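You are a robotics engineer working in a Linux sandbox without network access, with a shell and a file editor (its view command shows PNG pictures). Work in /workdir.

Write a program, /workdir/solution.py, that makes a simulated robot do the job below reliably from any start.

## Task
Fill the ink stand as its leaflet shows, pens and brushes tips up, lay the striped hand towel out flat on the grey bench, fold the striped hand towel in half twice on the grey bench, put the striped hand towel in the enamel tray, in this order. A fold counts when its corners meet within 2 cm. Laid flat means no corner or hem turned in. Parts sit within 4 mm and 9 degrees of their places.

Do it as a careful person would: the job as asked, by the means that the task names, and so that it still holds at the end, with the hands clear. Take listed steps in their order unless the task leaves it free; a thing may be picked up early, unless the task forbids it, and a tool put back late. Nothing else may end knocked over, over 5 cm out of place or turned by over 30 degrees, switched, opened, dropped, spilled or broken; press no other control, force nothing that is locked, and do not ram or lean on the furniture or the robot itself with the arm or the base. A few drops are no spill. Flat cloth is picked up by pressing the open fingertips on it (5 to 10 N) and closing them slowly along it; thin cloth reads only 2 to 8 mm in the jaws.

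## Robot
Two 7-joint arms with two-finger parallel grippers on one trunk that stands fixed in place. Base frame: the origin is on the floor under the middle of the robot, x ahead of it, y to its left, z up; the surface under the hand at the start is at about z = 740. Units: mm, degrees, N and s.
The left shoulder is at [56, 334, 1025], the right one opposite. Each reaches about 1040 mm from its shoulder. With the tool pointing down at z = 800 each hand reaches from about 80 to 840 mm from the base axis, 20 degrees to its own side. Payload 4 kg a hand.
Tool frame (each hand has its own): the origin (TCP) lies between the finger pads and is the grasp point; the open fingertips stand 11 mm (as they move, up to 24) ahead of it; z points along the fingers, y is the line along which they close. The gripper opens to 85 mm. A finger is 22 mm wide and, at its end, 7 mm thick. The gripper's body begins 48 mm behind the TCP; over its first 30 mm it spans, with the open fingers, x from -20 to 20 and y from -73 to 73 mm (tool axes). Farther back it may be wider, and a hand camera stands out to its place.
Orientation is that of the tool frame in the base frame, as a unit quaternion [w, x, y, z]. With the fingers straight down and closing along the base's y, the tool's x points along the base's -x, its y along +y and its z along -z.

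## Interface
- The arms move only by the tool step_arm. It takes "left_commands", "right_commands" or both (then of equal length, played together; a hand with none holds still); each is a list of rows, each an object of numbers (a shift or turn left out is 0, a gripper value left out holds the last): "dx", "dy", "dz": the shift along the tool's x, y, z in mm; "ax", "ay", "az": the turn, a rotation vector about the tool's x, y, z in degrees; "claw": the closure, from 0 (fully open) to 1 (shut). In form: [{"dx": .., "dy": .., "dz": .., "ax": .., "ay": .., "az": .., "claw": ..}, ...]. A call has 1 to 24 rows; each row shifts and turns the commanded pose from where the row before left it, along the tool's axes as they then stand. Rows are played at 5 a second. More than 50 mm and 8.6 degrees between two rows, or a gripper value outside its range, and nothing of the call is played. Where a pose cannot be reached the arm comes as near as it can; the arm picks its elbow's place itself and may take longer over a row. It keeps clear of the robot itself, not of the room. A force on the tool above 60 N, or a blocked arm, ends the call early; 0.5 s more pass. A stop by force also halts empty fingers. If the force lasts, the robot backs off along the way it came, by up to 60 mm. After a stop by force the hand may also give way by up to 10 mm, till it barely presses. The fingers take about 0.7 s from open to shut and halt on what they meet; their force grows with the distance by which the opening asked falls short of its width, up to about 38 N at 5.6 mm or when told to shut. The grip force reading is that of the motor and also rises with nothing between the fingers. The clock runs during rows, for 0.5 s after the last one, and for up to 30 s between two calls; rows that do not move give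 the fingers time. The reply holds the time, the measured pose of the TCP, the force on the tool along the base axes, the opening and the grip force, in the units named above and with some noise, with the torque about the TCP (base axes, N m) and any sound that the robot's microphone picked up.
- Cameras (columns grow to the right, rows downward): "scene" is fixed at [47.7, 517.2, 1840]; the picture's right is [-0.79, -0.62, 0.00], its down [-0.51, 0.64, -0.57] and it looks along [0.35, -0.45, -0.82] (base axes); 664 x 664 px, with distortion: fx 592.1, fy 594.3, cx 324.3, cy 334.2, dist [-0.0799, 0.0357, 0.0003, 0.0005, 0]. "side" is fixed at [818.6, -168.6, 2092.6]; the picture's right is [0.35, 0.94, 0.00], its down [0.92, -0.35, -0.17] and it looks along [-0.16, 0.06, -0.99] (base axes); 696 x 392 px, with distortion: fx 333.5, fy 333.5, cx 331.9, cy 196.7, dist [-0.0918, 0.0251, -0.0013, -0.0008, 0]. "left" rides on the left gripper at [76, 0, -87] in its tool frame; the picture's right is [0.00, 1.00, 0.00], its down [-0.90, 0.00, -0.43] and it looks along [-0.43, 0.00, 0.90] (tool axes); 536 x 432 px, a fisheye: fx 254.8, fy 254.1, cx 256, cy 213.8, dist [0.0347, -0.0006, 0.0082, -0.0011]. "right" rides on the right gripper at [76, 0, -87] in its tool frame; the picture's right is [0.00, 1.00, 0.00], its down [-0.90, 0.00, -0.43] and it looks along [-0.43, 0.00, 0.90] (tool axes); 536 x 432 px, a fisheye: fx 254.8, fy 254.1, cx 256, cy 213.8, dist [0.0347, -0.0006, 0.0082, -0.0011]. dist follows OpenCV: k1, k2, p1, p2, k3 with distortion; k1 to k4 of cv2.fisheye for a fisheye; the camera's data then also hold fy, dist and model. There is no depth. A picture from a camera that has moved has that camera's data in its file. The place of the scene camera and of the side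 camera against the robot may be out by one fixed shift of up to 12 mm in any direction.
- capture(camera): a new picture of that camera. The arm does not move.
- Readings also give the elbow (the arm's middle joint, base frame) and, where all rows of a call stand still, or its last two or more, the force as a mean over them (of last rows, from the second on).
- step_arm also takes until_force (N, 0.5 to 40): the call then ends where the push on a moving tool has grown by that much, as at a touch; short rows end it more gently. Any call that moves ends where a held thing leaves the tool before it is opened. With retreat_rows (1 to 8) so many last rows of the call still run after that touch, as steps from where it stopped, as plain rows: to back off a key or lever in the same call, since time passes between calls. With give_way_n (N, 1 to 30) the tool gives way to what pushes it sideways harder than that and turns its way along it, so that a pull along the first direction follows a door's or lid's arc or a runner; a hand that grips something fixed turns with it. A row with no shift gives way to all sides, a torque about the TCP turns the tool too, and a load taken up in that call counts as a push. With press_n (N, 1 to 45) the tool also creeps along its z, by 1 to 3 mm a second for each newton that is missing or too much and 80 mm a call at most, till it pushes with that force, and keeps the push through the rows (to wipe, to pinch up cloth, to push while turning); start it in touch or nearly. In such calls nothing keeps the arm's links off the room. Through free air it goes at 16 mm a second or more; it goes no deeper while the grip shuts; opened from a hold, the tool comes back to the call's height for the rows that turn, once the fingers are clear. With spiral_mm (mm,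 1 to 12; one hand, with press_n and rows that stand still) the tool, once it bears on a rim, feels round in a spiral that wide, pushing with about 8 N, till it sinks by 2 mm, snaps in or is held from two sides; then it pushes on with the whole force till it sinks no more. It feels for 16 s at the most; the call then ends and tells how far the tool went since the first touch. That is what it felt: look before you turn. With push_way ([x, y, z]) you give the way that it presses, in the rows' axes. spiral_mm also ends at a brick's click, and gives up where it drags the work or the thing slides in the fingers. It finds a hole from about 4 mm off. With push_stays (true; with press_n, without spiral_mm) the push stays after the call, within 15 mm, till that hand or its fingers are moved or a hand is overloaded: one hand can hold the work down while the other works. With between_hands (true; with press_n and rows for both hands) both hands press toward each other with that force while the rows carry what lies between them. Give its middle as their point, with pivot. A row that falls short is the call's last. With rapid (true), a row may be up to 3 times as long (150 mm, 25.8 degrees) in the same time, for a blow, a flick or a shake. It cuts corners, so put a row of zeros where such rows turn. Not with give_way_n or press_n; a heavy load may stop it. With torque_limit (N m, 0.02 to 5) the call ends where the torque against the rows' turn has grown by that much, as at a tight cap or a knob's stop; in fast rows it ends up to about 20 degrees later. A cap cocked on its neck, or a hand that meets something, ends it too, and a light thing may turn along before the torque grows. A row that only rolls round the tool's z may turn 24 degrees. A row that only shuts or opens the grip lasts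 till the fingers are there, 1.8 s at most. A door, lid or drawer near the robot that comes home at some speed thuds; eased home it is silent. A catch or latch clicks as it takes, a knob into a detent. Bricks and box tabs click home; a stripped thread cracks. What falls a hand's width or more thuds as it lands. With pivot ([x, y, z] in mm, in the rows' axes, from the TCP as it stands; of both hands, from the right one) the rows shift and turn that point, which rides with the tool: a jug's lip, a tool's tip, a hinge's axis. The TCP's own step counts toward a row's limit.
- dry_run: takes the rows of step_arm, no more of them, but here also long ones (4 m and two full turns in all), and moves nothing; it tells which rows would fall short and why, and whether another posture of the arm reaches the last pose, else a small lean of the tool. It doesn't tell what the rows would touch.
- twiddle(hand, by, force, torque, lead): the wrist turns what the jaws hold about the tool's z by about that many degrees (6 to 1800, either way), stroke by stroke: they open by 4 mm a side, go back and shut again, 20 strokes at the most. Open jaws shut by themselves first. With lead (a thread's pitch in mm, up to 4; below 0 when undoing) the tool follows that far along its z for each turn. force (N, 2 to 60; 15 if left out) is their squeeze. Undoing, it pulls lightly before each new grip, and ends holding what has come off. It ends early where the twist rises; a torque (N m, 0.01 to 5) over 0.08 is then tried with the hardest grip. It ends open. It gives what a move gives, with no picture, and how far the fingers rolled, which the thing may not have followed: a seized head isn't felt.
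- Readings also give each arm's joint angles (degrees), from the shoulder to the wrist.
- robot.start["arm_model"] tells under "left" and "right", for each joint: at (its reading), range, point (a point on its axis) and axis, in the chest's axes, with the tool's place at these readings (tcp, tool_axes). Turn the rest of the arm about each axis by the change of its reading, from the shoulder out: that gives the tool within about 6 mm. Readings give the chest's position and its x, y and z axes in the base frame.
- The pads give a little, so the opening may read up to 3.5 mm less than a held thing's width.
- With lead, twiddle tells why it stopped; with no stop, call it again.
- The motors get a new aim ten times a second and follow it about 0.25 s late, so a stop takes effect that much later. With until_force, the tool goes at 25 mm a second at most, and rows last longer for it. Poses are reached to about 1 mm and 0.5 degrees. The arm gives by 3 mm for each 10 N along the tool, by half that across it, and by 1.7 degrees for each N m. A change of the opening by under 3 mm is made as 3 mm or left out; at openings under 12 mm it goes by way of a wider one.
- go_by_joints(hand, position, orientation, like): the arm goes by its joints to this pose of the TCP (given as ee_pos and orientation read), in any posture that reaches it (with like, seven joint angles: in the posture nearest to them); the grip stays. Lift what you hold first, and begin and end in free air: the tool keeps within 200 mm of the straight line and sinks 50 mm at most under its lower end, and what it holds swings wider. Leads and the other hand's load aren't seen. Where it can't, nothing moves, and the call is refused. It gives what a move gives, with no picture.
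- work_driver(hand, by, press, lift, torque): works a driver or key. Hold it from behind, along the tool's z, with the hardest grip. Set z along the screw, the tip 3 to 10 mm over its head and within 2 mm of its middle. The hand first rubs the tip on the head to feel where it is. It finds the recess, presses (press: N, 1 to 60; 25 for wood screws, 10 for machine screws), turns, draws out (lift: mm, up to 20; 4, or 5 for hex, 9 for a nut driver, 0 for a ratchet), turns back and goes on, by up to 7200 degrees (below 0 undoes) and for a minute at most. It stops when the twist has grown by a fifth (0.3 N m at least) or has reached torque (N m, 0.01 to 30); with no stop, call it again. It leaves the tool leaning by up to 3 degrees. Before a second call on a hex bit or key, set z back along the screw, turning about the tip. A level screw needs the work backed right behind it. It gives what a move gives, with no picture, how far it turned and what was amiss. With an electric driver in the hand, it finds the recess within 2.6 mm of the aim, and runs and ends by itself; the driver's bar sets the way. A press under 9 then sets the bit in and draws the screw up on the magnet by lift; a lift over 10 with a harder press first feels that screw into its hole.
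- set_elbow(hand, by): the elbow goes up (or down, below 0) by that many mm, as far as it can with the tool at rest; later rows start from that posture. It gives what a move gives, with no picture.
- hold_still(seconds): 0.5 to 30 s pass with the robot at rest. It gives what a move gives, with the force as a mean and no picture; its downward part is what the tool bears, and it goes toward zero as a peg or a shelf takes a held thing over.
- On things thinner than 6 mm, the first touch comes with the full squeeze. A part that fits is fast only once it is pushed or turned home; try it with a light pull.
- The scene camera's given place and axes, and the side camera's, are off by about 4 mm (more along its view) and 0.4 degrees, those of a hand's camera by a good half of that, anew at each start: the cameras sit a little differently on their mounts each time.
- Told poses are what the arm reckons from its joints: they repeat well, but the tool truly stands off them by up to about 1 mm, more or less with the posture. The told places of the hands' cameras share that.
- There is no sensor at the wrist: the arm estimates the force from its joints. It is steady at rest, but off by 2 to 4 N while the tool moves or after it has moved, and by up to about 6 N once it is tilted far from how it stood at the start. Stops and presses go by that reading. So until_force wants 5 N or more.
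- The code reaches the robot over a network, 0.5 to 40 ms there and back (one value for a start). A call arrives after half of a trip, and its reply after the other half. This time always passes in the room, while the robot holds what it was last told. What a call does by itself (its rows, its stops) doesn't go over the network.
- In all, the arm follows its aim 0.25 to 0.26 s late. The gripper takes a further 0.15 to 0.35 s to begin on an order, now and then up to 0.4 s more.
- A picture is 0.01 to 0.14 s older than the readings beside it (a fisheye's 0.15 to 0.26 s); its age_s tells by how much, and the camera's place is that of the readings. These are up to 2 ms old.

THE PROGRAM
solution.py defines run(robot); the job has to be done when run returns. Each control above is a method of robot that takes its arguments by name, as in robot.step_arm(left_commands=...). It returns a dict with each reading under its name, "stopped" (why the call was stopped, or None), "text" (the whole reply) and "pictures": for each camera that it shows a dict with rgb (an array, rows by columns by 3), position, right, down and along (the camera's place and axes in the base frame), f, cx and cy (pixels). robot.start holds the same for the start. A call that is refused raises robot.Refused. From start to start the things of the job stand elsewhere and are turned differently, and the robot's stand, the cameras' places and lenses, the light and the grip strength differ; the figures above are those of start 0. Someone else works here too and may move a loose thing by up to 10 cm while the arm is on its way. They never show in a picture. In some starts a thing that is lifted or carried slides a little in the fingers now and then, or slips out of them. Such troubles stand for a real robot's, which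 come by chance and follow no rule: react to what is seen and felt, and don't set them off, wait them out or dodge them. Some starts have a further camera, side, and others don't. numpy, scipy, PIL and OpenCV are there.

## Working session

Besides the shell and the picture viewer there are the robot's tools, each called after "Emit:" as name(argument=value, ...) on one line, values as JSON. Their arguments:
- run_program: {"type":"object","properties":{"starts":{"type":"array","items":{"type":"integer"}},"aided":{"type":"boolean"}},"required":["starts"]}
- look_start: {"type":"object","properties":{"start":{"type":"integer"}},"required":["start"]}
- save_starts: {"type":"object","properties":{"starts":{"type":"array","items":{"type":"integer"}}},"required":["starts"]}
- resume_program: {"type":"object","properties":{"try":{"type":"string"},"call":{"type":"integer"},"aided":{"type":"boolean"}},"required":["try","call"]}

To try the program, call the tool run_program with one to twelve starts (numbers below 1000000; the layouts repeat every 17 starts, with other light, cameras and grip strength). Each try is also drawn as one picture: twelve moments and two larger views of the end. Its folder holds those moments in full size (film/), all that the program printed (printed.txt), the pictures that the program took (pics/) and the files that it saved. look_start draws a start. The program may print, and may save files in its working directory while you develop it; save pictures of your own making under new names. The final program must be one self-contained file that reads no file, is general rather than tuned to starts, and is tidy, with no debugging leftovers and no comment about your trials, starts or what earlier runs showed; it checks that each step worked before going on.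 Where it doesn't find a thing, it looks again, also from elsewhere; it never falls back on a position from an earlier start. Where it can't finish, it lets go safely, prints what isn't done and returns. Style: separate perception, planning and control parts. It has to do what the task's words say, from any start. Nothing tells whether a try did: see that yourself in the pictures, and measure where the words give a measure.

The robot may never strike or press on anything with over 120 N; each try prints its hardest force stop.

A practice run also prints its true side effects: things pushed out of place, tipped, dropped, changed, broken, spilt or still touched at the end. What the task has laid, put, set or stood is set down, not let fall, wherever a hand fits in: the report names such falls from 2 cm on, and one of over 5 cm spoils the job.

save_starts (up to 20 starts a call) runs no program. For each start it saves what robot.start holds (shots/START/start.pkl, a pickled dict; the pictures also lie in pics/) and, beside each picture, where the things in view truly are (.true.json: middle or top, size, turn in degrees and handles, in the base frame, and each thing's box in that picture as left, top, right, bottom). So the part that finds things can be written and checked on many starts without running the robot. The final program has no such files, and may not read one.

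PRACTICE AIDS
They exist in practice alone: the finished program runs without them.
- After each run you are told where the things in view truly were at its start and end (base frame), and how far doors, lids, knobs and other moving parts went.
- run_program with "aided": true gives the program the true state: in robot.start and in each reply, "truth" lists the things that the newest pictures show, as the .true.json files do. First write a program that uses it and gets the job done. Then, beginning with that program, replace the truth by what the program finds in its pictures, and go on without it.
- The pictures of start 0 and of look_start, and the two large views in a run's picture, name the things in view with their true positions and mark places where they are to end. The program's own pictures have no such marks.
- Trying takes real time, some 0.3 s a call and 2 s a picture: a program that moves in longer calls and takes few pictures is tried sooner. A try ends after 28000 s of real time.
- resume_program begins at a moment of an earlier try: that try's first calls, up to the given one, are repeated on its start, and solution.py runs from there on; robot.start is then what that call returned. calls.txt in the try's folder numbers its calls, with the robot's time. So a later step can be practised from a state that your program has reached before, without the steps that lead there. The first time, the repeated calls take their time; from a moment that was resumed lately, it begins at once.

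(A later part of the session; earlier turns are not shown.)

```bash
cd /workdir && cat src/e1_work.py src/c2_towel.py
```

```text
class Unfinished(Exception):
    """A step of the job could not be done."""


class Worker:
    """Looking and moving about over the bench, for all steps of the job."""

    PARKED = {"left": Pose(np.array([380.0, 490.0, 1080.0]), tool_axes(-20.0)),
              "right": Pose(np.array([420.0, -390.0, 1080.0]), tool_axes(15.0))}

    def __init__(self, robot):
        self.hands = Hands(robot)
        self.mount_error = {hand: np.zeros(6) for hand in HANDS}
        self.bench_tone = {hand: None for hand in HANDS}
        self.scene = None

    def look(self, hand):
        """A picture is a little older than its readings, so the arm first comes to rest."""
        hands = self.hands
        hands.rest()
        view = View(hands.picture(hand), hands.pose(hand), hands.opening(hand), self.mount_error[hand], self.bench_tone[hand])
        if self.bench_tone[hand] is None:
            self.bench_tone[hand] = view.bench_tone
        return view

    def reach(self, hand, goal, relief, load=None, opening=None, then=()):
        """Go up as far as the things on the way ask for, across, and down; tell whether the hand arrived.

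        Where that, or the poses to come in `then`, would strain the arm, it crosses by its joints into a better posture.
        """
        hands, arm = self.hands, self.hands.arms[hand]
        points = hand_points(85.0) if load is None else np.vstack([hand_points(40.0), load])
        for higher in (0.0, 110.0, None):
            start = hands.aim[hand]
            level = crossing_level(hand, start, goal, relief, points)
            crossing = [pose.at_height(level) for pose in (start, goal) if pose.point[2] < level]
            strain = arm.strain(hands.joints(hand), path_through(hand, [start, *crossing, goal, *then]), relief.wall)
            if strain <= 0.0:
                return hands.move(hand, *crossing, goal, opening=opening) is None
            swing = None if higher is None else swing_route(arm, hands.joints(hand), start, [goal, *then], level + higher, relief, points)
            note("strain", hand, strain, swing and swing.strain, swing and swing.joints)
            if swing is None or swing.strain > strain - 2.0:
                break
            if swing.leaving.point[2] > start.point[2] + 1.0:
                hands.move(hand, swing.leaving)
            if hands.swing(hand, swing.arrival, swing.joints):
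                return hands.move(hand, goal, opening=opening) is None
        if strain > 18.0 or crossing and hands.move(hand, *crossing, opening=opening):
            return False
        return hands.move(hand, goal, opening=opening) is None

    def make_way_for(self, hand, relief):
        other = "left" if hand == "right" else "right"
        if np.linalg.norm(self.hands.aim[other].point - self.PARKED[other].point) > 20.0:
            self.reach(other, self.PARKED[other], relief)

    def travel(self, hand, goal, relief, load=None, opening=None, then=()):
        """Move one hand with the other out of its way."""
        self.make_way_for(hand, relief)
        return self.reach(hand, goal, relief, load, opening, then)

    def look_down(self, hand, point, height, relief, **options):
        pose = viewpoint(hand, relief, point, height, **options)
        if pose is None:
            return None
        load = options.get("load")
        return self.look(hand) if self.travel(hand, pose, relief, load, opening=85.0 if load is None else None) else None

    def survey(self, aside=0.0):
        """Look over the whole bench from three places; `aside` shifts them for another try."""
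        relief = Relief(self.scene)
        left, right, middle = (camera_above(hand, (x + 0.4 * aside, y + aside), 440.0, 0.0, 15.0)
                               for hand, x, y in (("left", 480.0, 280.0), ("right", 480.0, -350.0), ("right", 490.0, -70.0)))
        self.reach("right", right, relief, opening=85.0)
        self.reach("left", left, relief, opening=85.0)
        views = [self.look("left"), self.look("right")]
        self.travel("right", middle, relief)
        views.append(self.look("right"))
        self.scene = read_scene(views, self.scene)

    def pinch(self, tools, opening, inward, layered):
        """Press the open fingertips on the cloth and close them slowly, with a level shift `inward` for each hand; tell whether all hold it.

        On cloth that lies `layered` the jaws make the last of their way in one go.
        """
        hands, press = self.hands, 9.0
        hands.follow({hand: [tool] for hand, tool in tools.items()}, until_force=10.0)
        hands.stay(tools, 7 if layered else 5, press_n=press)
        last = 14.0 if layered else 0.0
        openings = [*np.linspace(opening, last, int((opening - last) / 6.1) + 2)[1:], *[0.0] * layered]
        starts = dict(hands.aim)
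        for _ in range(4):
            paths = {hand: [starts[hand].shifted(at(inward[hand], 0.0) * (1.0 - width / opening)).at_height(hands.aim[hand].point[2]) for width in openings]
                     for hand in tools}
            if hands.play(paths, openings, press_n=press) is None:
                break
            openings = [width for width in openings[:-1] if width < min(map(hands.opening, tools)) - 3.0] + [0.0]
        if not layered and max(hands.opening(hand) for hand in tools) > 4.5:
            hands.stay(tools, 4, opening=0.0, press_n=3.0)
        hands.follow({hand: [hands.aim[hand].shifted(UP * max(12.0, tool.point[2] - hands.aim[hand].point[2]))] for hand, tool in tools.items()})
        hands.forget_press(tools)
        return all(map(self.has_cloth, tools))

    def has_cloth(self, hand):
        return 0.5 < self.hands.opening(hand) < 20.0

    def unpinch(self, names, opening):
        """The reverse of a pinch, from just above the ground: the fingertips spread the ridge out again."""
        hands = self.hands
        hands.follow({hand: [hands.aim[hand].shifted(-UP * 14.0)] for hand in names}, until_force=7.0)
        hands.stay(names, 3, press_n=7.0)
        openings = np.linspace(16.0, opening, int(opening / 8.0))
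        hands.play({hand: [hands.aim[hand]] * len(openings) for hand in names}, openings, press_n=7.0)
        hands.follow({hand: [hands.aim[hand].shifted(UP * 50.0)] for hand in names})
        hands.forget_press(names)

    def stand_back(self):
        """Leave both hands open and clear of everything; what one still holds is first lowered till it rests."""
        hands = self.hands
        for hand in HANDS:
            if 0.5 < hands.opening(hand) < 45.0 and hands.grip_force(hand) > 2.5:
                hands.move(hand, hands.aim[hand].at_height(BENCH_Z + 20.0), until_force=6.0)
                hands.stay([hand], 3, opening=hands.opening(hand) + 15.0)
        for hand in HANDS:
            self.reach(hand, self.PARKED[hand], Relief(self.scene))

# --------------------------------------------------------------------------------------
# Planning: the towel
# --------------------------------------------------------------------------------------

HEM_OPENING, HEM_DEPTH, HEM_OFFSET = 44.0, 27.0, 13.0
LONG_SPAN, HANGING = TOWEL_LENGTH - 2 * HEM_OFFSET, 200.0
PAST_EDGE, EDGE_CLEARANCE, EDGE_LEAN = 10.0, 45.0, 32.0
RIDGE_OPENING, RIDGE_INSET = 78.0, 32.0


def tip_pose(point, facing, lean=(0.0, 0.0)):
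    """The tool pose that has the closed fingertips at a point."""
    axes = tool_axes(facing, lean)
    return Pose(np.asarray(point, float) - axes[:, 2] * FINGER_REACH, axes)


def tip_of(pose):
    return pose.place(UP * FINGER_REACH)


def flat_place(relief, scene):
    """The frame of the open towel on the bench, x along its stripes, with the most room for it and the fingers."""
    shares = np.linspace(-0.5, 0.5, 15)
    sides = [(grid([-0.5], shares), 9.0), (grid([0.5], shares), 30.0), (grid(shares, [-0.5, 0.5]), 14.0)]
    rim = np.vstack([points for points, _ in sides]) * [TOWEL_WIDTH, TOWEL_LENGTH]
    wanted = np.concatenate([np.full(len(points), room) for points, room in sides])
    middles = grid(scene.front + TOWEL_WIDTH / 2 + np.arange(4.0, 90.0, 3.0), scene.stand.point[1] + np.arange(-150.0, 200.0, 4.0))
    best = None
    for yaw in np.arange(-16.0, 16.1, 2.0):
        spare = relief.plan.values(relief.room, middles[:, None] + rim @ turn_z(yaw)[:2, :2].T) - wanted
        scores = -np.log(np.exp(-spare / 6.0).sum(1)) * 6.0 - 0.15 * abs(yaw)
        if best is None or scores.max() > best[0]:
            best = scores.max(), level_frame(middles[scores.argmax()], BENCH_Z, yaw)
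    return best[1]


@dataclass
class Hold:
    """A pinch on the towel: where the tool presses, and how it shifts while the jaws close."""
    hand: str
    tool: Pose
    opening: float
    shift: np.ndarray
    camera_inward: bool = True
    corner: Corner = None
    tilt: float = 0.0
    layered: bool = False
    thickness: tuple = (0.5, 20.0)

    def pose(self, frame, x, y, height, lean=(0.0, 0.0)):
        """The tool over a point of a frame with its jaws closing along x; y, also of the lean, is towards the hand's own side."""
        side = SIDE[self.hand]
        axes = frame.axes @ turn([0.0, lean[0], 0.0]) @ tool_axes(-90.0 * side * (1.0 if self.camera_inward else -1.0), (0.0, side * (lean[1] + self.tilt)))
        return Pose(frame.place([x, y * side, height]) - axes[:, 2] * FINGER_REACH, axes)

    def near_pose(self, frame, x, y, height, lean=0.0):
        """Close to the robot the wrist has to lean ahead: as little as will do."""
        poses = [self.pose(frame, x, y, height, (more, 0.0)) for more in np.arange(lean, max(lean, 44.0) + 1.0, 2.0)]
        return next((pose for pose in poses if reachable(self.hand, pose.shifted([-6.0, 0.0, 0.0]), 180.0)), poses[-1])


def pinch_pose(hand, point, facing, opening, relief, scene):
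    """A tool with both open fingertips just over the ground, leaning only about the line of its jaws; None if there is none."""
    floor = scene.floor_under(point)
    for tilt in (0.0, 7.0, -7.0, 14.0, -14.0, 21.0, -21.0):
        tool = tip_pose(at(point - way(facing) * 0.3 * tilt, floor + 5.0 + 0.2 * abs(tilt)), facing, way(facing) * tilt)
        fingers = tool.place(box_points((-4, -opening / 2 - 5, FINGER_REACH), (4, opening / 2 + 5, FINGER_REACH)))
        if reachable(hand, tool, 130.0) and fingers[:, 0].min() > scene.front and relief.clearance(tool, hand_points(opening + 2.0)) > 2.0:
            return tool
    return None


def corner_holds(hand, corner, relief, scene, other_way=False):
    """At a corner, closing across its long hem. Where little of it lies free, the outer finger sweeps it up from the bench."""
    depth, shift = (HEM_DEPTH, 0.0) if (corner.free > 46.0) != other_way else (HEM_DEPTH - 13.0, HEM_OPENING / 2)
    point, holds = corner.inside(HEM_OFFSET, depth), []
    for inward in (True, False):
        tool = pinch_pose(hand, point, heading(corner.long * (1.0 if inward else -1.0)), HEM_OPENING, relief, scene)
        if tool is not None:
            holds.append(Hold(hand, tool, HEM_OPENING, corner.short * shift, inward, corner))
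    return holds


def plain_holds(hand, point, relief, scene):
    """From above on whatever lies there, with the jaws turned any way."""
    pointing = heading(at(point, 0.0) - shoulder(hand))
    tools = [pinch_pose(hand, point, pointing + turned, HEM_OPENING, relief, scene) for turned in (0.0, 45.0, -45.0, 90.0, -90.0)]
    return [Hold(hand, tool, HEM_OPENING, np.zeros(2)) for tool in tools if tool is not None][:1]


def sliding_poses(hand, start, goal, facing, relief):
    """Closed fingertips over two points of the bench, turned alike and as near to `facing` as may be; None if there are none."""
    for lean in (0.0, 10.0, 20.0):
        for turned in (0.0, 45.0, -45.0, 90.0, -90.0, 135.0, -135.0, 180.0):
            poses = [tip_pose(at(point, BENCH_Z + 6.0), facing + turned, (lean, 0.0)) for point in (start, goal)]
            if all(reachable(hand, pose, 130.0) and relief.clearance(pose, hand_points(0.0)) > 2.0 for pose in poses):
                return poses
    return None


def hands_apart(first, second):
    """The least distance between two hands at these tool poses."""
    points = hand_points(HEM_OPENING)
    return float(np.linalg.norm(first.place(points)[:, None] - second.place(points), axis=-1).min())


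def raise_route(hold, place, tool):
    """Up from where the tool is, till the towel hangs free from one hand."""
    start = place.local(tip_of(tool))
    return [hold.pose(place, 0.4 * start[0], 0.5 * start[1] * SIDE[hold.hand], 230.0, (0.0, 10.0)),
            hold.pose(place, -5.0, -190.0, 465.0, (0.0, 30.0))]


def draw_route(hold, place):
    """Down towards the hand's own side, so that the towel trails out on the bench."""
    return [hold.pose(place, -5.0, -170.0, 400.0, (0.0, 30.0)), hold.pose(place, 10.0, 255.0, 62.0, (0.0, 10.0))]


def hang_pose(hold, place, span):
    return hold.pose(place, -20.0, span / 2, 285.0, (12.0, 0.0))


def drag_way(start, end, length):
    """Distances and heights for the hands: down till what hangs from them lands at `start`, then round it towards `end`."""
    arc = [way(angle) * length * [np.sign(end - start), 1.0] + [start, 0.0] for angle in (90.0, 68.0, 48.0, 28.0)]
    return [(start, length + 40.0), *arc]


def diagonal_route(hold, place, span, away):
    """Lay what hangs between the hands on the bench and draw it out, going away from the robot or towards it."""
    start, end = (-TOWEL_WIDTH / 2 - 20.0, 100.0) if away else (TOWEL_WIDTH / 2, -100.0)
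    steps = [*drag_way(start, end, 150.0 if span > LONG_SPAN + 35.0 else HANGING), (end, 36.0)]
    return [hold.near_pose(place, x, span / 2, height, 6.0) for x, height in steps]


def edge_route(hold, edge, span):
    """From the far side to just beyond the bench's front edge; the last pose but one is a place to look from."""
    start = TOWEL_WIDTH + 10.0
    return [*(hold.near_pose(edge, x, span / 2, height, 5.0) for x, height in drag_way(start, 0.0, HANGING)), hold.near_pose(edge, -PAST_EDGE, span / 2, 14.0)]


def second_places(anchor, held, diagonal_end, corners, tips):
    """Where the other end of the held long hem may be: corners, then mere tips, the likeliest first.

    Failing that the far end will do, unless the towel has just been laid down by that diagonal.
    """
    def beyond(point):
        return distance(point, held) > TOWEL_LENGTH + 4.0

    def fits(corner):
        return distance(corner.point, held) > 265.0 if anchor is None else corner.striped != anchor.striped and distance(corner.point, held) > 180.0

    corners = [corner for corner in corners if corner.score > 0.5 and corner.height < 16.0 and fits(corner)]
    corners.sort(key=lambda corner: beyond(corner.point) - corner_merit(corner))
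    tips = [tip for tip in tips if distance(tip, held) > 220.0]
    if diagonal_end is None:
        return corners, sorted(tips, key=lambda tip: -distance(tip, held))[:2]
    across = way(heading(diagonal_end - held) + 90.0)

    def aside(point):
        return abs((point - held[:2]) @ across)

    return ([corner for corner in corners if aside(corner.point) > 70.0 and not beyond(corner.point)],
            sorted((tip for tip in tips if aside(tip) > 70.0), key=lambda tip: -aside(tip))[:2])


def hem_to_lay_anew(cloth, frame, found, better):
    """The ends of the better long hem of an open towel, or of the worse. One that is turned in is taken where the hem begins."""
    far, near = (((x, 1) in found) + ((x, -1) in found) for x in (1, -1))
    x, ends = 1 if far == near or (far > near) == better else -1, []
    for y in (1, -1):
        end = corner_of(frame, x, y)
        along = next((along for along in np.arange(0.0, 48.0, 4.0) if cloth.covered(end.inside(along + np.array([[-3.0], [10.0]]), 5.0)) == 1.0), 48.0)
        end.point, end.striped = found[x, y].point if (x, y) in found else end.inside(along, 0.0), y > 0
        ends.append(end)
    return ends


@dataclass
class Drape:
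    """How to lift the towel by a crease and lay it down again, drawn out along the x of `end`.

    `start` and `end` are frames with their origin between the hands, which are `span` apart along y; `ridge` stands
    between the fingers and `length` hangs below them. The lower hem is sunk by `sink` beyond an `edge` and drawn over it, so that it cannot tuck under.
    """
    start: Pose
    end: Pose
    span: float
    ridge: float
    length: float
    lean: float
    edge: Pose
    sink: float

    OPENING = 22.0

    def low(self, hold):
        """The height of the fingertips' middle when the lower one is just over the ground."""
        return 4.0 + (self.OPENING / 2 + 7.0) * np.sin(np.radians(self.lean)) + 0.1 * abs(hold.tilt)

    def lift_route(self, hold):
        """Up till the towel hangs free, and round to beyond the edge."""
        shift, swing = self.edge.place([-EDGE_CLEARANCE, 0.0, 0.0]) - self.start.point, wrap(self.edge.yaw - self.start.yaw)
        return [hold.pose(level_frame(self.start.point + shift * share, self.edge.point[2], self.start.yaw + swing * share),
                          0.0, self.span / 2, self.length + 42.0, (EDGE_LEAN * share, 0.0)) for share in np.linspace(0.0, 1.0, 9)]

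    def lay_route(self, hold):
        half, low, radius = self.span / 2, self.low(hold), self.length - self.sink
        arc = [(-EDGE_CLEARANCE, radius), (0.0, radius), *(way(angle) * radius for angle in (60.0, 35.0))]
        ending = [(-20.0, low + 14.0, self.lean), (0.0, low, self.lean)]
        return [*(hold.pose(self.edge, x, half, height, (EDGE_LEAN, 0.0)) for x, height in arc),
                *(hold.pose(self.end, x, half, height, (lean, 0.0)) for x, height, lean in ending)]

    def route(self, hold):
        return self.lift_route(hold) + self.lay_route(hold)

    def retreat(self, hold):
        """Off the cloth along the fingers without lifting it, then up."""
        lean = self.lean
        ahead, up = np.sin(np.radians(lean)) * (22.0 + self.ridge), np.cos(np.radians(lean)) * 24.0
        return [hold.pose(self.end, ahead, self.span / 2, self.low(hold) + up, (0.8 * lean, 0.0)),
                hold.pose(self.end, 1.2 * ahead, self.span / 2, self.low(hold) + 75.0, (0.5 * lean, 0.0))]

    def spare(self, holds, relief):
        """The room that the hands have at the end, in mm; far below 0 if it is out of reach."""
        body = hand_points(self.OPENING)
        body = body[body[:, 2] < 0.0]
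        return min(relief.clearance(pose, body) if reachable(hold.hand, pose, 135.0) else -500.0
                   for hold in holds for pose in self.lay_route(hold)[4:] + self.retreat(hold))


def best_drape(plans, holds, relief):
    """The first of these plans that leaves the hands room, or else the least cramped."""
    return max(plans, key=lambda plan: min(6.0, plan.spare(holds, relief)))


def crease_holds(crease, span, layered, relief):
    """Both hands on a crease that is to be, the left at its near end, with their wrists tilted clear of each other and of things.

    Loose layers come up together only in a tall ridge; the thickness in the left hand's jaws tells whether they did.
    """
    opening = RIDGE_OPENING if layered else HEM_OPENING
    body = hand_points(opening)
    body = body[body[:, 2] < 0.0]

    def hold_at(hand, tilt):
        hold = Hold(hand, None, opening, np.zeros(2), hand == "left", None, tilt, layered)
        hold.tool = hold.pose(crease, 0.0, span / 2, 5.0 + 0.1 * abs(tilt))
        if layered and hand == "left":
            hold.thickness = (3.0, 8.9)
        return hold

    def merit(holds):
        room = min(relief.clearance(hold.tool, body) if reachable(hold.hand, hold.tool) else -500.0 for hold in holds)
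        return min(room, hands_apart(*(hold.tool for hold in holds)) - 18.0, 8.0) - 0.05 * sum(abs(hold.tilt) for hold in holds)

    return max(([hold_at("left", left), hold_at("right", right)] for left in (0.0, 7.0, 14.0, 21.0) for right in (0.0, 7.0, -7.0, -14.0)), key=merit)


def trailing_pose(frame, x, height, lean=0.0):
    """The fingertips over the x of a frame, the jaws closing across it and the camera looking back."""
    axes = frame.axes @ turn([0.0, lean, 0.0]) @ tool_axes(180.0)
    return Pose(frame.place([x, 0.0, height]) - axes[:, 2] * FINGER_REACH, axes)


def leading_end(packet):
    """Where to gather the folded towel's right end, as a frame with x pointing out of it. One finger is at the last crease,
    where all layers hang together."""
    local = [packet.depth / 2 - RIDGE_OPENING / 2 - 3.0, RIDGE_INSET - packet.breadth / 2, 0.0]
    return level_frame(packet.frame.place(local), BENCH_Z, packet.frame.yaw - 90.0)


def tray_route(start, tray):
    """Draw the folded towel over the tray's side and across it, askew as it trails. It stays low, for hanging free it would curl up."""
    across = level_frame(tray.point, TRAY_FLOOR, wrap(tray.yaw, 180.0) - 90.0)
    end, slope = TRAY_SIZE[1] / 2 - 25.0, 0.25
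    aside = np.clip(across.local(start.point)[1] + slope * (end - across.local(start.point)[0]), 10.0, 50.0)
    before = np.clip(across.local(start.point)[0] + 50.0, -135.0, -95.0)
    steps = [(before, 62.0, -20.0), (-70.0, 62.0, -20.0), (25.0, 52.0, -15.0), (end, 30.0, -5.0), (end, 12.0, 0.0)]
    choices = [[trailing_pose(start, 0.0, 56.0, lean) for lean in (-16.0, -8.0, 0.0)]]
    choices += [[trailing_pose(across.shifted(across.axes[:, 1] * (aside - slope * (end - x))), x, height, lean + more) for more in (0.0, 8.0, 16.0)]
                for x, height, lean in steps]
    return [next((pose for pose in poses if reachable("right", pose, 180.0)), poses[0]) for poses in choices]
```

```bash
cd /workdir && cat src/e3_towel.py src/e4_job.py
```

```text
class TowelWork:
    """Looking at the towel and taking hold of it, for the three steps that handle it."""

    def __init__(self, worker):
        self.worker, self.hands = worker, worker.hands
        self.holds, self.misses = {}, 0
        worker.survey()
        self.settle()

    @property
    def scene(self):
        return self.worker.scene

    def settle(self):
        """Choose where the towel is to lie, from the latest survey."""
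        self.solid = Relief(self.scene, towel=False)
        self.place = flat_place(self.solid, self.scene)
        self.edge = level_frame((self.scene.front, self.place.point[1]), BENCH_Z, 0.0)

    def find(self):
        """The towel and its free corners. Where it does not show, the whole bench is looked over again."""
        for aside in (0.0, 45.0, -45.0, 0.0):
            middle = self.scene.towel_middle()
            if middle is not None:
                cloth, corners = self.inspect("right", middle if distance(middle, self.place.point) > 70.0 else self.place.point[:2])
                if cloth.area > 0.15 * TOWEL_LENGTH * TOWEL_WIDTH:
                    return cloth, corners
            if self.scene.tray is not None:
                self.fetch_from_tray()
            self.worker.survey(aside)
            self.settle()
        raise Unfinished("the towel was not found on the bench")

    def look_down(self, point):
        return self.worker.look_down("right", point, 345.0, Relief(self.scene), facing=0.0, tilts=(8.0, 20.0)) or self.worker.look("right")

    def look_in_tray(self):
        middle = self.scene.tray.point
        return Cloth(self.look_down(middle), self.scene, middle[:2], TRAY_FLOOR + 8.0, tray=True)

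    def fetch_from_tray(self):
        """If the towel lies in the tray, lift it back onto the bench."""
        def route(hold):
            return [hold.tool.shifted(UP * 150.0), *raise_route(hold, self.place, hold.tool)]

        cloth, tray = self.look_in_tray(), self.scene.tray
        spots = cloth.plan.xy[cloth.stripes() & cloth.plan.inside(footprint(tray, TRAY_SIZE - 90.0))]
        if len(spots) > 200:
            holds = self.plain_holds("right", spots[np.linalg.norm(spots - spots.mean(0), axis=1).argmin()])
            if holds and self.take(holds, route):
                self.carry(route)
            self.give_up_holds()

    def inspect(self, hand, middle):
        """The towel and its free corners, from two looks."""
        cloths = []
        if not self.holds:
            self.worker.make_way_for(hand, Relief(self.scene))
        for aside in (70.0, -20.0):
            pose = viewpoint(hand, self.solid, middle + [0.0, aside * SIDE[hand]], 345.0, 0.0, tilts=(8.0, 20.0))
            if pose is not None:
                self.worker.reach(hand, pose, Relief(self.scene), opening=85.0)
            cloths.append(Cloth(self.worker.look(hand), self.scene, middle))
        corners = [seen_twice(first, second, corner) for first, second in zip(cloths, cloths[::-1]) for corner in first.corners()]
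        corners.sort(key=lambda corner: -corner.score)
        corners = [corner for index, corner in enumerate(corners) if all(distance(corner.point, other.point) > 15.0 for other in corners[:index])]
        self.scene.towel_seen(cloths[-1])
        note("inspect", hand, cloths[-1], corners)
        return cloths[-1], corners

    def easiest(self, holds, route_for):
        """Of several holds for one hand, the one that strains the arm least on the route to come."""
        def strain(hold):
            path = path_through(hold.hand, [hold.tool, hold.tool, *route_for(hold)])
            return max(-2.0, self.hands.arms[hold.hand].best_posture(self.hands.joints(hold.hand), path, self.solid.wall)[1])

        return min(holds, key=strain) if len(holds) > 1 else holds[0]

    def choose(self, choices, route_for):
        """The easiest hold at the first place that has any; where pinches keep missing, at the next places in turn."""
        choices = [holds for holds in choices if holds]
        return self.easiest(choices[self.misses // 2 % len(choices)], route_for) if choices else None

    def corner_holds(self, hand, corner):
        return corner_holds(hand, corner, self.solid, self.scene, other_way=self.misses % 2 == 1)

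    def plain_holds(self, hand, point):
        return plain_holds(hand, point, self.solid, self.scene)

    def holding(self, hand):
        return hand in self.holds and self.worker.has_cloth(hand)

    def take(self, holds, route_for):
        """Pinch the towel with one hand or both; tell whether all have hold."""
        hands, relief = self.hands, Relief(self.scene)
        if len(holds) == 1 and not self.holds:
            self.worker.make_way_for(holds[0].hand, relief)
        for hold in sorted(holds, key=lambda hold: hold.hand != "right"):
            above = hold.tool.shifted(UP * (35.0 if hold.corner else 75.0))
            if not self.worker.reach(hold.hand, above, relief, opening=hold.opening, then=[hold.tool, *route_for(hold)]):
                self.misses += 2
                return False
        held = self.worker.pinch({hold.hand: hold.tool for hold in holds}, holds[0].opening, {hold.hand: hold.shift for hold in holds}, holds[0].layered)
        self.holds.update({hold.hand: hold for hold in holds})
        self.misses = 0 if held else self.misses + 1
        note("took", {hold.hand: (hands.opening(hold.hand), hold.corner and (hold.corner.free, kind_of(hold.corner)[1] * SIDE[hold.hand])) for hold in holds})
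        return held

    def carry(self, route_for, step=25.0, **options):
        """Take every holding hand along its route; tell whether they all got there with the towel."""
        stopped = self.hands.follow({hand: route_for(hold) for hand, hold in self.holds.items()}, step=step, **options)
        self.scene.towel_moved(self.place)
        return stopped is None and all(map(self.holding, self.holds))

    def shake(self, swing):
        """Loosen the folds of the hanging towel."""
        aim = dict(self.hands.aim)
        return self.carry(lambda hold: [aim[hold.hand].shifted(np.multiply(swing, share)) for share in (1, -1, 1, -1, 1, -1, 0, 0)], 140.0, rapid=True)

    def let_go(self, *hands):
        if hands:
            self.hands.stay(hands, 2, opening=30.0)
            self.hands.follow({hand: [self.hands.aim[hand].shifted(UP * 60.0 - self.hands.aim[hand].axes[:, 2] * 30.0)] for hand in hands}, step=25.0)
        for hand in hands:
            del self.holds[hand]

    def spread_ridge(self, hands, opening):
        if hands:
            self.worker.unpinch(hands, opening)
        for hand in hands:
            del self.holds[hand]

    def give_up_holds(self):
        """Whatever still hangs from the hands is first laid in the middle of its place."""
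        hands, place = self.hands, self.place
        for _ in range(3):
            self.let_go(*[hand for hand in self.holds if not self.holding(hand)])
            tips = [tip_of(hands.aim[hand]) for hand in self.holds]
            if all(tip[2] < BENCH_Z + 42.0 and tip[0] > self.scene.front + 10.0 for tip in tips):
                break
            if len(tips) == 2:
                span = distance(*tips) - 15.0
                self.carry(lambda hold: [*diagonal_route(hold, place, span, True), hold.pose(place, 100.0, span / 2, 20.0)])
                continue
            self.worker.make_way_for(next(iter(self.holds)), Relief(self.scene))
            drawn_out = tips[0][2] < BENCH_Z + 70.0 and tips[0][0] > self.scene.front + 30.0
            self.carry(lambda hold: ([] if drawn_out else raise_route(hold, place, hands.aim[hold.hand]) + draw_route(hold, place))
                       + [hold.pose(place, 20.0, 150.0, 18.0, (10.0, 0.0))])
        self.let_go(*self.holds)


class Spreader:
    """The second step: find the two corners of a long hem, let the towel hang from them and lay it out."""

    def __init__(self, work):
        self.work, self.hands = work, work.hands

    def run(self):
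        """The frame of the towel once it lies flat on the bench."""
        work, tried, laid_anew, pair = self.work, [], 0, None
        for _ in range(36):
            cloth, corners = work.find()
            frame, found = open_frame(cloth, corners)
            note("open", frame, list(found), frame and cloth.shear(frame))
            if frame is not None:
                flat = lies_flat(cloth, frame, found, 16.0 if laid_anew < 2 else 26.0)
                if self.touch_up(cloth, frame, found, flat, tried):
                    continue
                if flat:
                    return frame
                corners = hem_to_lay_anew(cloth, frame, found, better=laid_anew % 3 == (2 if cloth.area > 0.93 * TOWEL_LENGTH * TOWEL_WIDTH else 0))
                laid_anew += 1
            tried = []
            pair = self.long_pair(corners, 160.0) if frame is not None or pair is None else None
            if pair is None:
                pair = self.work_from_one_corner(cloth, corners)
                work.give_up_holds()
            if pair is not None and work.take(pair, self.spread_route):
                span = self.stretch()
                if span is not None and not self.lay_over_edge(span):
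                    self.lay_drawn_out(span)
            work.give_up_holds()
        raise Unfinished("the towel is not laid out flat")

    def touch_up(self, cloth, frame, found, flat, tried):
        """Do one thing that the open towel needs and that is not yet among those `tried`; tell whether there was any."""
        work = self.work
        outline, wanted = (footprint(each, (TOWEL_WIDTH, TOWEL_LENGTH)) for each in (frame, work.place))
        off = np.linalg.norm(outline - wanted, axis=1).max()
        if tried.count("slide") < 3 and off < 170.0 and (outline[:, 0].min() < work.scene.front + 2.0 or off > (45.0 if flat else 25.0)):
            tried.append("slide")
            self.slide(frame, work.place.shifted([3.0, 0.0, 0.0]))
        elif len(found) > 2 and abs(cloth.shear(frame)) > 0.6 and "square" not in tried:
            tried.append("square")
            self.pull_square(frame, cloth.shear(frame))
        else:
            return False
        return True

    def spread_route(self, hold):
        return [hang_pose(hold, self.work.place, LONG_SPAN), *edge_route(hold, self.work.edge, LONG_SPAN)]

    def long_pair(self, corners, least):
        """Holds for both hands on two corners at least so far apart, whose long hems point at each other."""
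        work, pairs, corners = self.work, [], clear_corners(corners)
        for left in corners:
            for right in corners:
                across = left.point - right.point
                skew = max(angle_between(right.long, across), angle_between(left.long, -across))
                if left.striped != right.striped and least < np.linalg.norm(across) < TOWEL_LENGTH + 12.0 and across[1] > 0.5 * abs(across[0]) and skew < 60.0:
                    pairs.append((0.01 * skew - left.score - right.score, left, right))
        for _, left, right in sorted(pairs, key=lambda pair: pair[0]):
            holds = [work.corner_holds(hand, corner) for hand, corner in zip(HANDS, (left, right))]
            if all(holds):
                pair = [work.easiest(choices, self.spread_route) for choices in holds]
                if hands_apart(pair[0].tool, pair[1].tool) > 35.0:
                    return pair
        return None

    def work_from_one_corner(self, cloth, corners):
        """The right hand keeps one corner while the left tries others. Drawn out, the towel ends in a corner;
        stretched between those two and laid down, it shows the other two. If a whole long hem shows, return holds on that."""
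        work, place = self.work, self.work.place

        def route(hold):
            return raise_route(hold, place, hold.tool) + draw_route(hold, place) + self.spread_route(hold)

        choices = [work.corner_holds("right", corner) for corner in sorted(clear_corners(corners), key=lambda corner: -corner_merit(corner))]
        anchor = work.choose(choices + [work.plain_holds("right", point) for point in cloth.tips()], route)
        if anchor is None or not work.take([anchor], route) or not self.draw_out() or self.hands.opening("right") > 4.5:
            return None
        diagonal_end, laid_out = None, False
        for _ in range(4):
            cloth, corners = work.inspect("left", place.point[:2])
            pair = self.long_pair(corners, TOWEL_LENGTH - 25.0) if laid_out else None
            second = self.second_hold(anchor, diagonal_end, cloth, corners)
            if pair is not None or second is None:
                return pair
            if not work.take([second], self.spread_route):
                work.let_go(*work.holds.keys() & {"left"})
                continue
            span = self.stretch()
            if span is None or self.lay_over_edge(span):
                break
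            laid_out = span > LONG_SPAN - 55.0
            if laid_out and (not self.lay_drawn_out(span) or span < LONG_SPAN + 35.0):
                break
            diagonal_end = tip_of(self.hands.aim["left"]) if laid_out else None
            work.let_go("left")
            if not laid_out and not self.draw_out():
                break
        return None

    def draw_out(self):
        """Let the towel hang from the right hand, shake it and trail it out on the bench; tell whether the hand still has it."""
        work = self.work
        work.worker.make_way_for("right", Relief(work.scene))
        return (work.carry(lambda hold: raise_route(hold, work.place, self.hands.aim["right"]), 30.0) and work.shake([0.0, 45.0, 40.0])
                and work.carry(lambda hold: draw_route(hold, work.place), 30.0))

    def second_hold(self, anchor, diagonal_end, cloth, corners):
        """A hold for the left hand on the other corner of the held hem, or else on the far end of the towel."""
        work, held = self.work, self.hands.aim["right"]
        corners, tips = second_places(anchor.corner, tip_of(held), diagonal_end, corners, cloth.tips())
        choices = [work.corner_holds("left", corner) for corner in corners] + [work.plain_holds("left", point) for point in tips]
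        return work.choose([[hold for hold in holds if hands_apart(hold.tool, held) > 35.0] for holds in choices], self.spread_route)

    def stretch(self):
        """Lift the towel, pull it taut and shake it; the span between the hands, or None."""
        work, hands, place = self.work, self.hands, self.work.place
        span = np.clip(distance(hands.aim["left"].point, hands.aim["right"].point) - 25.0, 235.0, 370.0)
        if not work.carry(lambda hold: [hang_pose(hold, place, span)]):
            return None
        hands.rest()
        work.carry(lambda hold: [hang_pose(hold, place, 435.0)], 5.0, until_force=6.0)
        span = distance(tip_of(hands.pose("left")), tip_of(hands.pose("right"))) - 6.0
        note("stretched", span)
        if all(map(work.holding, HANDS)) and work.carry(lambda hold: [hang_pose(hold, place, span - 35.0)]) and work.shake([50.0, 0.0, 35.0]):
            note("shaken")
            return span
        return None

    def lay_over_edge(self, span):
        """If the hands hold a long hem, lay the towel out; tell whether they did.

        A pinched hem stays turned in. Let go over the bench's edge it falls open; the towel is slid back later.
        """
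        work = self.work
        if not -55.0 < span - LONG_SPAN < 35.0 or not work.carry(lambda hold: edge_route(hold, work.edge, span)[:-1]):
            return False
        if not self.trails_open() or not work.carry(lambda hold: edge_route(hold, work.edge, span)[-1:]):
            return False
        self.hands.stay(HANDS, 4, opening=34.0)
        self.hands.follow({hand: [self.hands.aim[hand].shifted(UP * 50.0)] for hand in HANDS}, step=20.0)
        work.holds.clear()
        note("released")
        return True

    def lay_drawn_out(self, span):
        """Lay down what the hands hold so that the other corners show, the one next to the right hand's on top."""
        work, corner = self.work, self.work.holds["right"].corner
        away = corner is None or kind_of(corner)[1] < 0
        return work.carry(lambda hold: [hang_pose(hold, work.place, span - 10.0), *diagonal_route(hold, work.place, span, away)])

    def trails_open(self):
        """Whether the whole lower hem trails far behind the hands, so that the towel will stay on the bench when let go."""
        for hand in HANDS:
            tip = tip_of(self.hands.aim[hand])[:2]
            cloth = Cloth(self.work.worker.look(hand), self.work.scene, tip + [60.0, -100.0 * SIDE[hand]])
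            note("trail", hand, cloth, cloth.trail(tip, SIDE[hand]) >= 124.0, [int(cloth.trail(tip, SIDE[hand]))])
            if cloth.trail(tip, SIDE[hand]) < 124.0:
                return False
        return True

    def drag(self, moves):
        """Press the closed fingertips of both hands on the towel and move each from a start to a goal."""
        work, hands = self.work, self.hands
        poses = {hand: sliding_poses(hand, *moves[hand], facing_and_lean(hand, hands.aim[hand].axes)[0], work.solid) for hand in HANDS}
        for hand in HANDS[::-1]:
            if poses[hand] is None or not work.worker.reach(hand, poses[hand][0].shifted(UP * 25.0), work.solid, opening=0.0, then=poses[hand]):
                return
        hands.follow({hand: poses[hand][:1] for hand in HANDS}, until_force=8.0)
        hands.stay(HANDS, 4, press_n=6.0)
        hands.follow({hand: [hands.aim[hand].shifted(end.point - start.point)] for hand, (start, end) in poses.items()}, step=10.0, press_n=6.0)
        hands.follow({hand: [hands.aim[hand].shifted(UP * 40.0)] for hand in HANDS}, step=20.0)
        hands.forget_press(HANDS)
        note("slid")

    def slide(self, frame, goal):
        """Draw the open towel by its far corners from one frame to another."""
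        self.drag({hand: [corner_of(each, 1, SIDE[hand]).inside(48.0, 45.0) for each in (frame, goal)] for hand in HANDS})

    def pull_square(self, frame, shear):
        """Draw the ends of the shorter diagonal apart: the halves of a sheared towel would miss each other."""
        ends = {hand: corner_of(frame, -np.sign(shear) * SIDE[hand], SIDE[hand]).inside(40.0, 30.0) for hand in HANDS}
        pull = 4.0 + 3.6 * min(abs(shear), 4.0)
        self.drag({hand: [end, end + unit(end - frame.point[:2]) * pull] for hand, end in ends.items()})


class Folder:
    """The last two steps. A fold is made by lifting the towel at its middle line and laying it down again."""

    def __init__(self, work):
        self.work, self.hands = work, work.hands

    def run(self, flat):
        """Tell whether the towel lies in the tray, folded twice."""
        solid = self.work.solid
        crease, span = level_frame(flat.point, BENCH_Z, flat.yaw + 90.0), TOWEL_WIDTH - 2 * HEM_OFFSET
        half = self.fold(crease, crease_holds(crease, span, False, solid), span, TOWEL_LENGTH / 2, 63.0)
        if half is None or not half.measures((TOWEL_WIDTH, TOWEL_LENGTH / 2), (15.0, 12.0)):
            return False
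        crease, span = level_frame(half.frame.place([1.0, 0.0, 0.0]), BENCH_Z, half.frame.yaw + 90.0), half.depth - 2 * HEM_OFFSET
        packet = self.fold(crease, crease_holds(crease, span, True, solid), span, TOWEL_WIDTH / 2, 46.0)
        return packet is not None and packet.measures((TOWEL_LENGTH / 2, TOWEL_WIDTH / 2), (16.0, 17.0)) and self.put_in_tray(packet)

    def fold(self, crease, holds, span, depth, sink):
        """The hands turn the towel in the air, so that it ends with the new crease away from the robot. Return its outline, or None."""
        work, edge, ridge = self.work, self.work.edge, 0.45 * holds[0].opening - 5.8
        plan = best_drape([Drape(crease, edge.shifted([depth - ridge + ahead, 0.0, 0.0]), span - 2.0, ridge, depth - ridge, lean, edge, sink)
                           for lean in (40.0, 34.0, 28.0, 22.0, 15.0) for ahead in (20.0, 8.0)], holds, work.solid)
        note("fold plan", [hold.tilt for hold in holds], plan.lean, plan.end, plan.spare(holds, work.solid))
        if not self.take_ridge(holds, plan.route):
            return None
        if not any(work.carry(plan.lift_route, step) for step in (20.0, 8.0)) or not work.carry(plan.lay_route, 20.0):
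            return None
        note("fold laid", plan.lean)
        self.hands.stay(HANDS, 2, opening=plan.OPENING)
        self.hands.follow({hand: plan.retreat(hold) for hand, hold in work.holds.items()}, step=15.0)
        work.holds.clear()
        return self.outline(plan.end.place([ridge - 4.0 - depth / 2, 0.0, 0.0]))

    def take_ridge(self, holds, route_for):
        """A pinch that missed or jammed is made anew, a jammed one on the ridge as it stands. If that keeps failing, the ridge is spread out again."""
        work, opening = self.work, holds[0].opening
        for _ in range(4):
            work.take(holds, route_for)
            if any(hold.hand not in work.holds for hold in holds):
                break
            holds = [hold for hold in holds if not hold.thickness[0] < self.hands.opening(hold.hand) < hold.thickness[1]]
            if not holds:
                return True
            anew = HEM_OPENING if all(work.holding(hold.hand) for hold in holds) else opening
            holds = [replace(hold, opening=anew) for hold in holds]
            work.spread_ridge([hold.hand for hold in holds], anew)
        work.spread_ridge(list(work.holds), opening)
        return False

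    def outline(self, middle):
        """The folded towel as it lies about `middle`."""
        cloth = Cloth(self.work.look_down(middle), self.work.scene, middle[:2], BENCH_Z + 5.0)
        self.work.scene.towel_seen(cloth)
        folded = Folded.of(cloth)
        note("fold seen", cloth, folded and folded.frame, folded and folded.breadth, folded and folded.depth, folded and 100 * folded.filled)
        return folded

    def look_at_tray(self):
        """Update the tray's frame from a look at it, or else from a survey."""
        work = self.work
        for aside in (0.0, 45.0, -45.0):
            tray = work.scene.tray
            if tray is not None:
                tray = find_tray(Plan.around([work.look_down(tray.point)], tray.point, 250.0, BENCH_Z + 20.0, 2.0))
            if tray is not None:
                work.scene.tray = tray
                return
            work.worker.survey(aside)
        if work.scene.tray is None:
            raise Unfinished("the enamel tray was not found")

    def put_in_tray(self, packet):
        """The folded towel is pinched at one end and drawn into the tray."""
        work = self.work
        self.look_at_tray()
        tray, start = work.scene.tray, leading_end(packet)
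        hold = Hold("right", trailing_pose(start, 0.0, 12.0), RIDGE_OPENING, np.zeros(2), layered=True)
        route = tray_route(start, tray)
        if not self.take_ridge([hold], lambda _: route) or not work.carry(lambda _: route, 15.0):
            return False
        note("fold dragged")
        work.spread_ridge(["right"], RIDGE_OPENING)
        work.scene.towel = None
        cloth = work.look_in_tray()
        note("fold seen", cloth, "in tray", tray, lies_in_tray(cloth, tray))
        return lies_in_tray(cloth, tray)


def put_towel_away(worker):
    """Lay the towel out, fold it and put it in the tray. After a fold that went wrong it is laid out anew."""
    work = TowelWork(worker)
    for _ in range(5):
        if Folder(work).run(Spreader(work).run()):
            return
        note("again")
        work.give_up_holds()
    raise Unfinished("the towel does not lie folded in the tray")


def run(robot):
    worker = Worker(robot)
    filler = StandFiller(worker)
    steps = [("fill the ink stand", filler.run),
             ("lay out the towel, fold it twice and put it in the tray", lambda: put_towel_away(worker)),
             ("see that the ink stand is still filled", filler.fill)]
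    try:
        worker.survey()
        while steps:
            steps[0][1]()
            del steps[0]
    except (Unfinished, robot.Refused) as trouble:
        print(f"Stopped, {trouble}. Not done: " + "; ".join(name for name, _ in steps) + ".")
    worker.stand_back()
```

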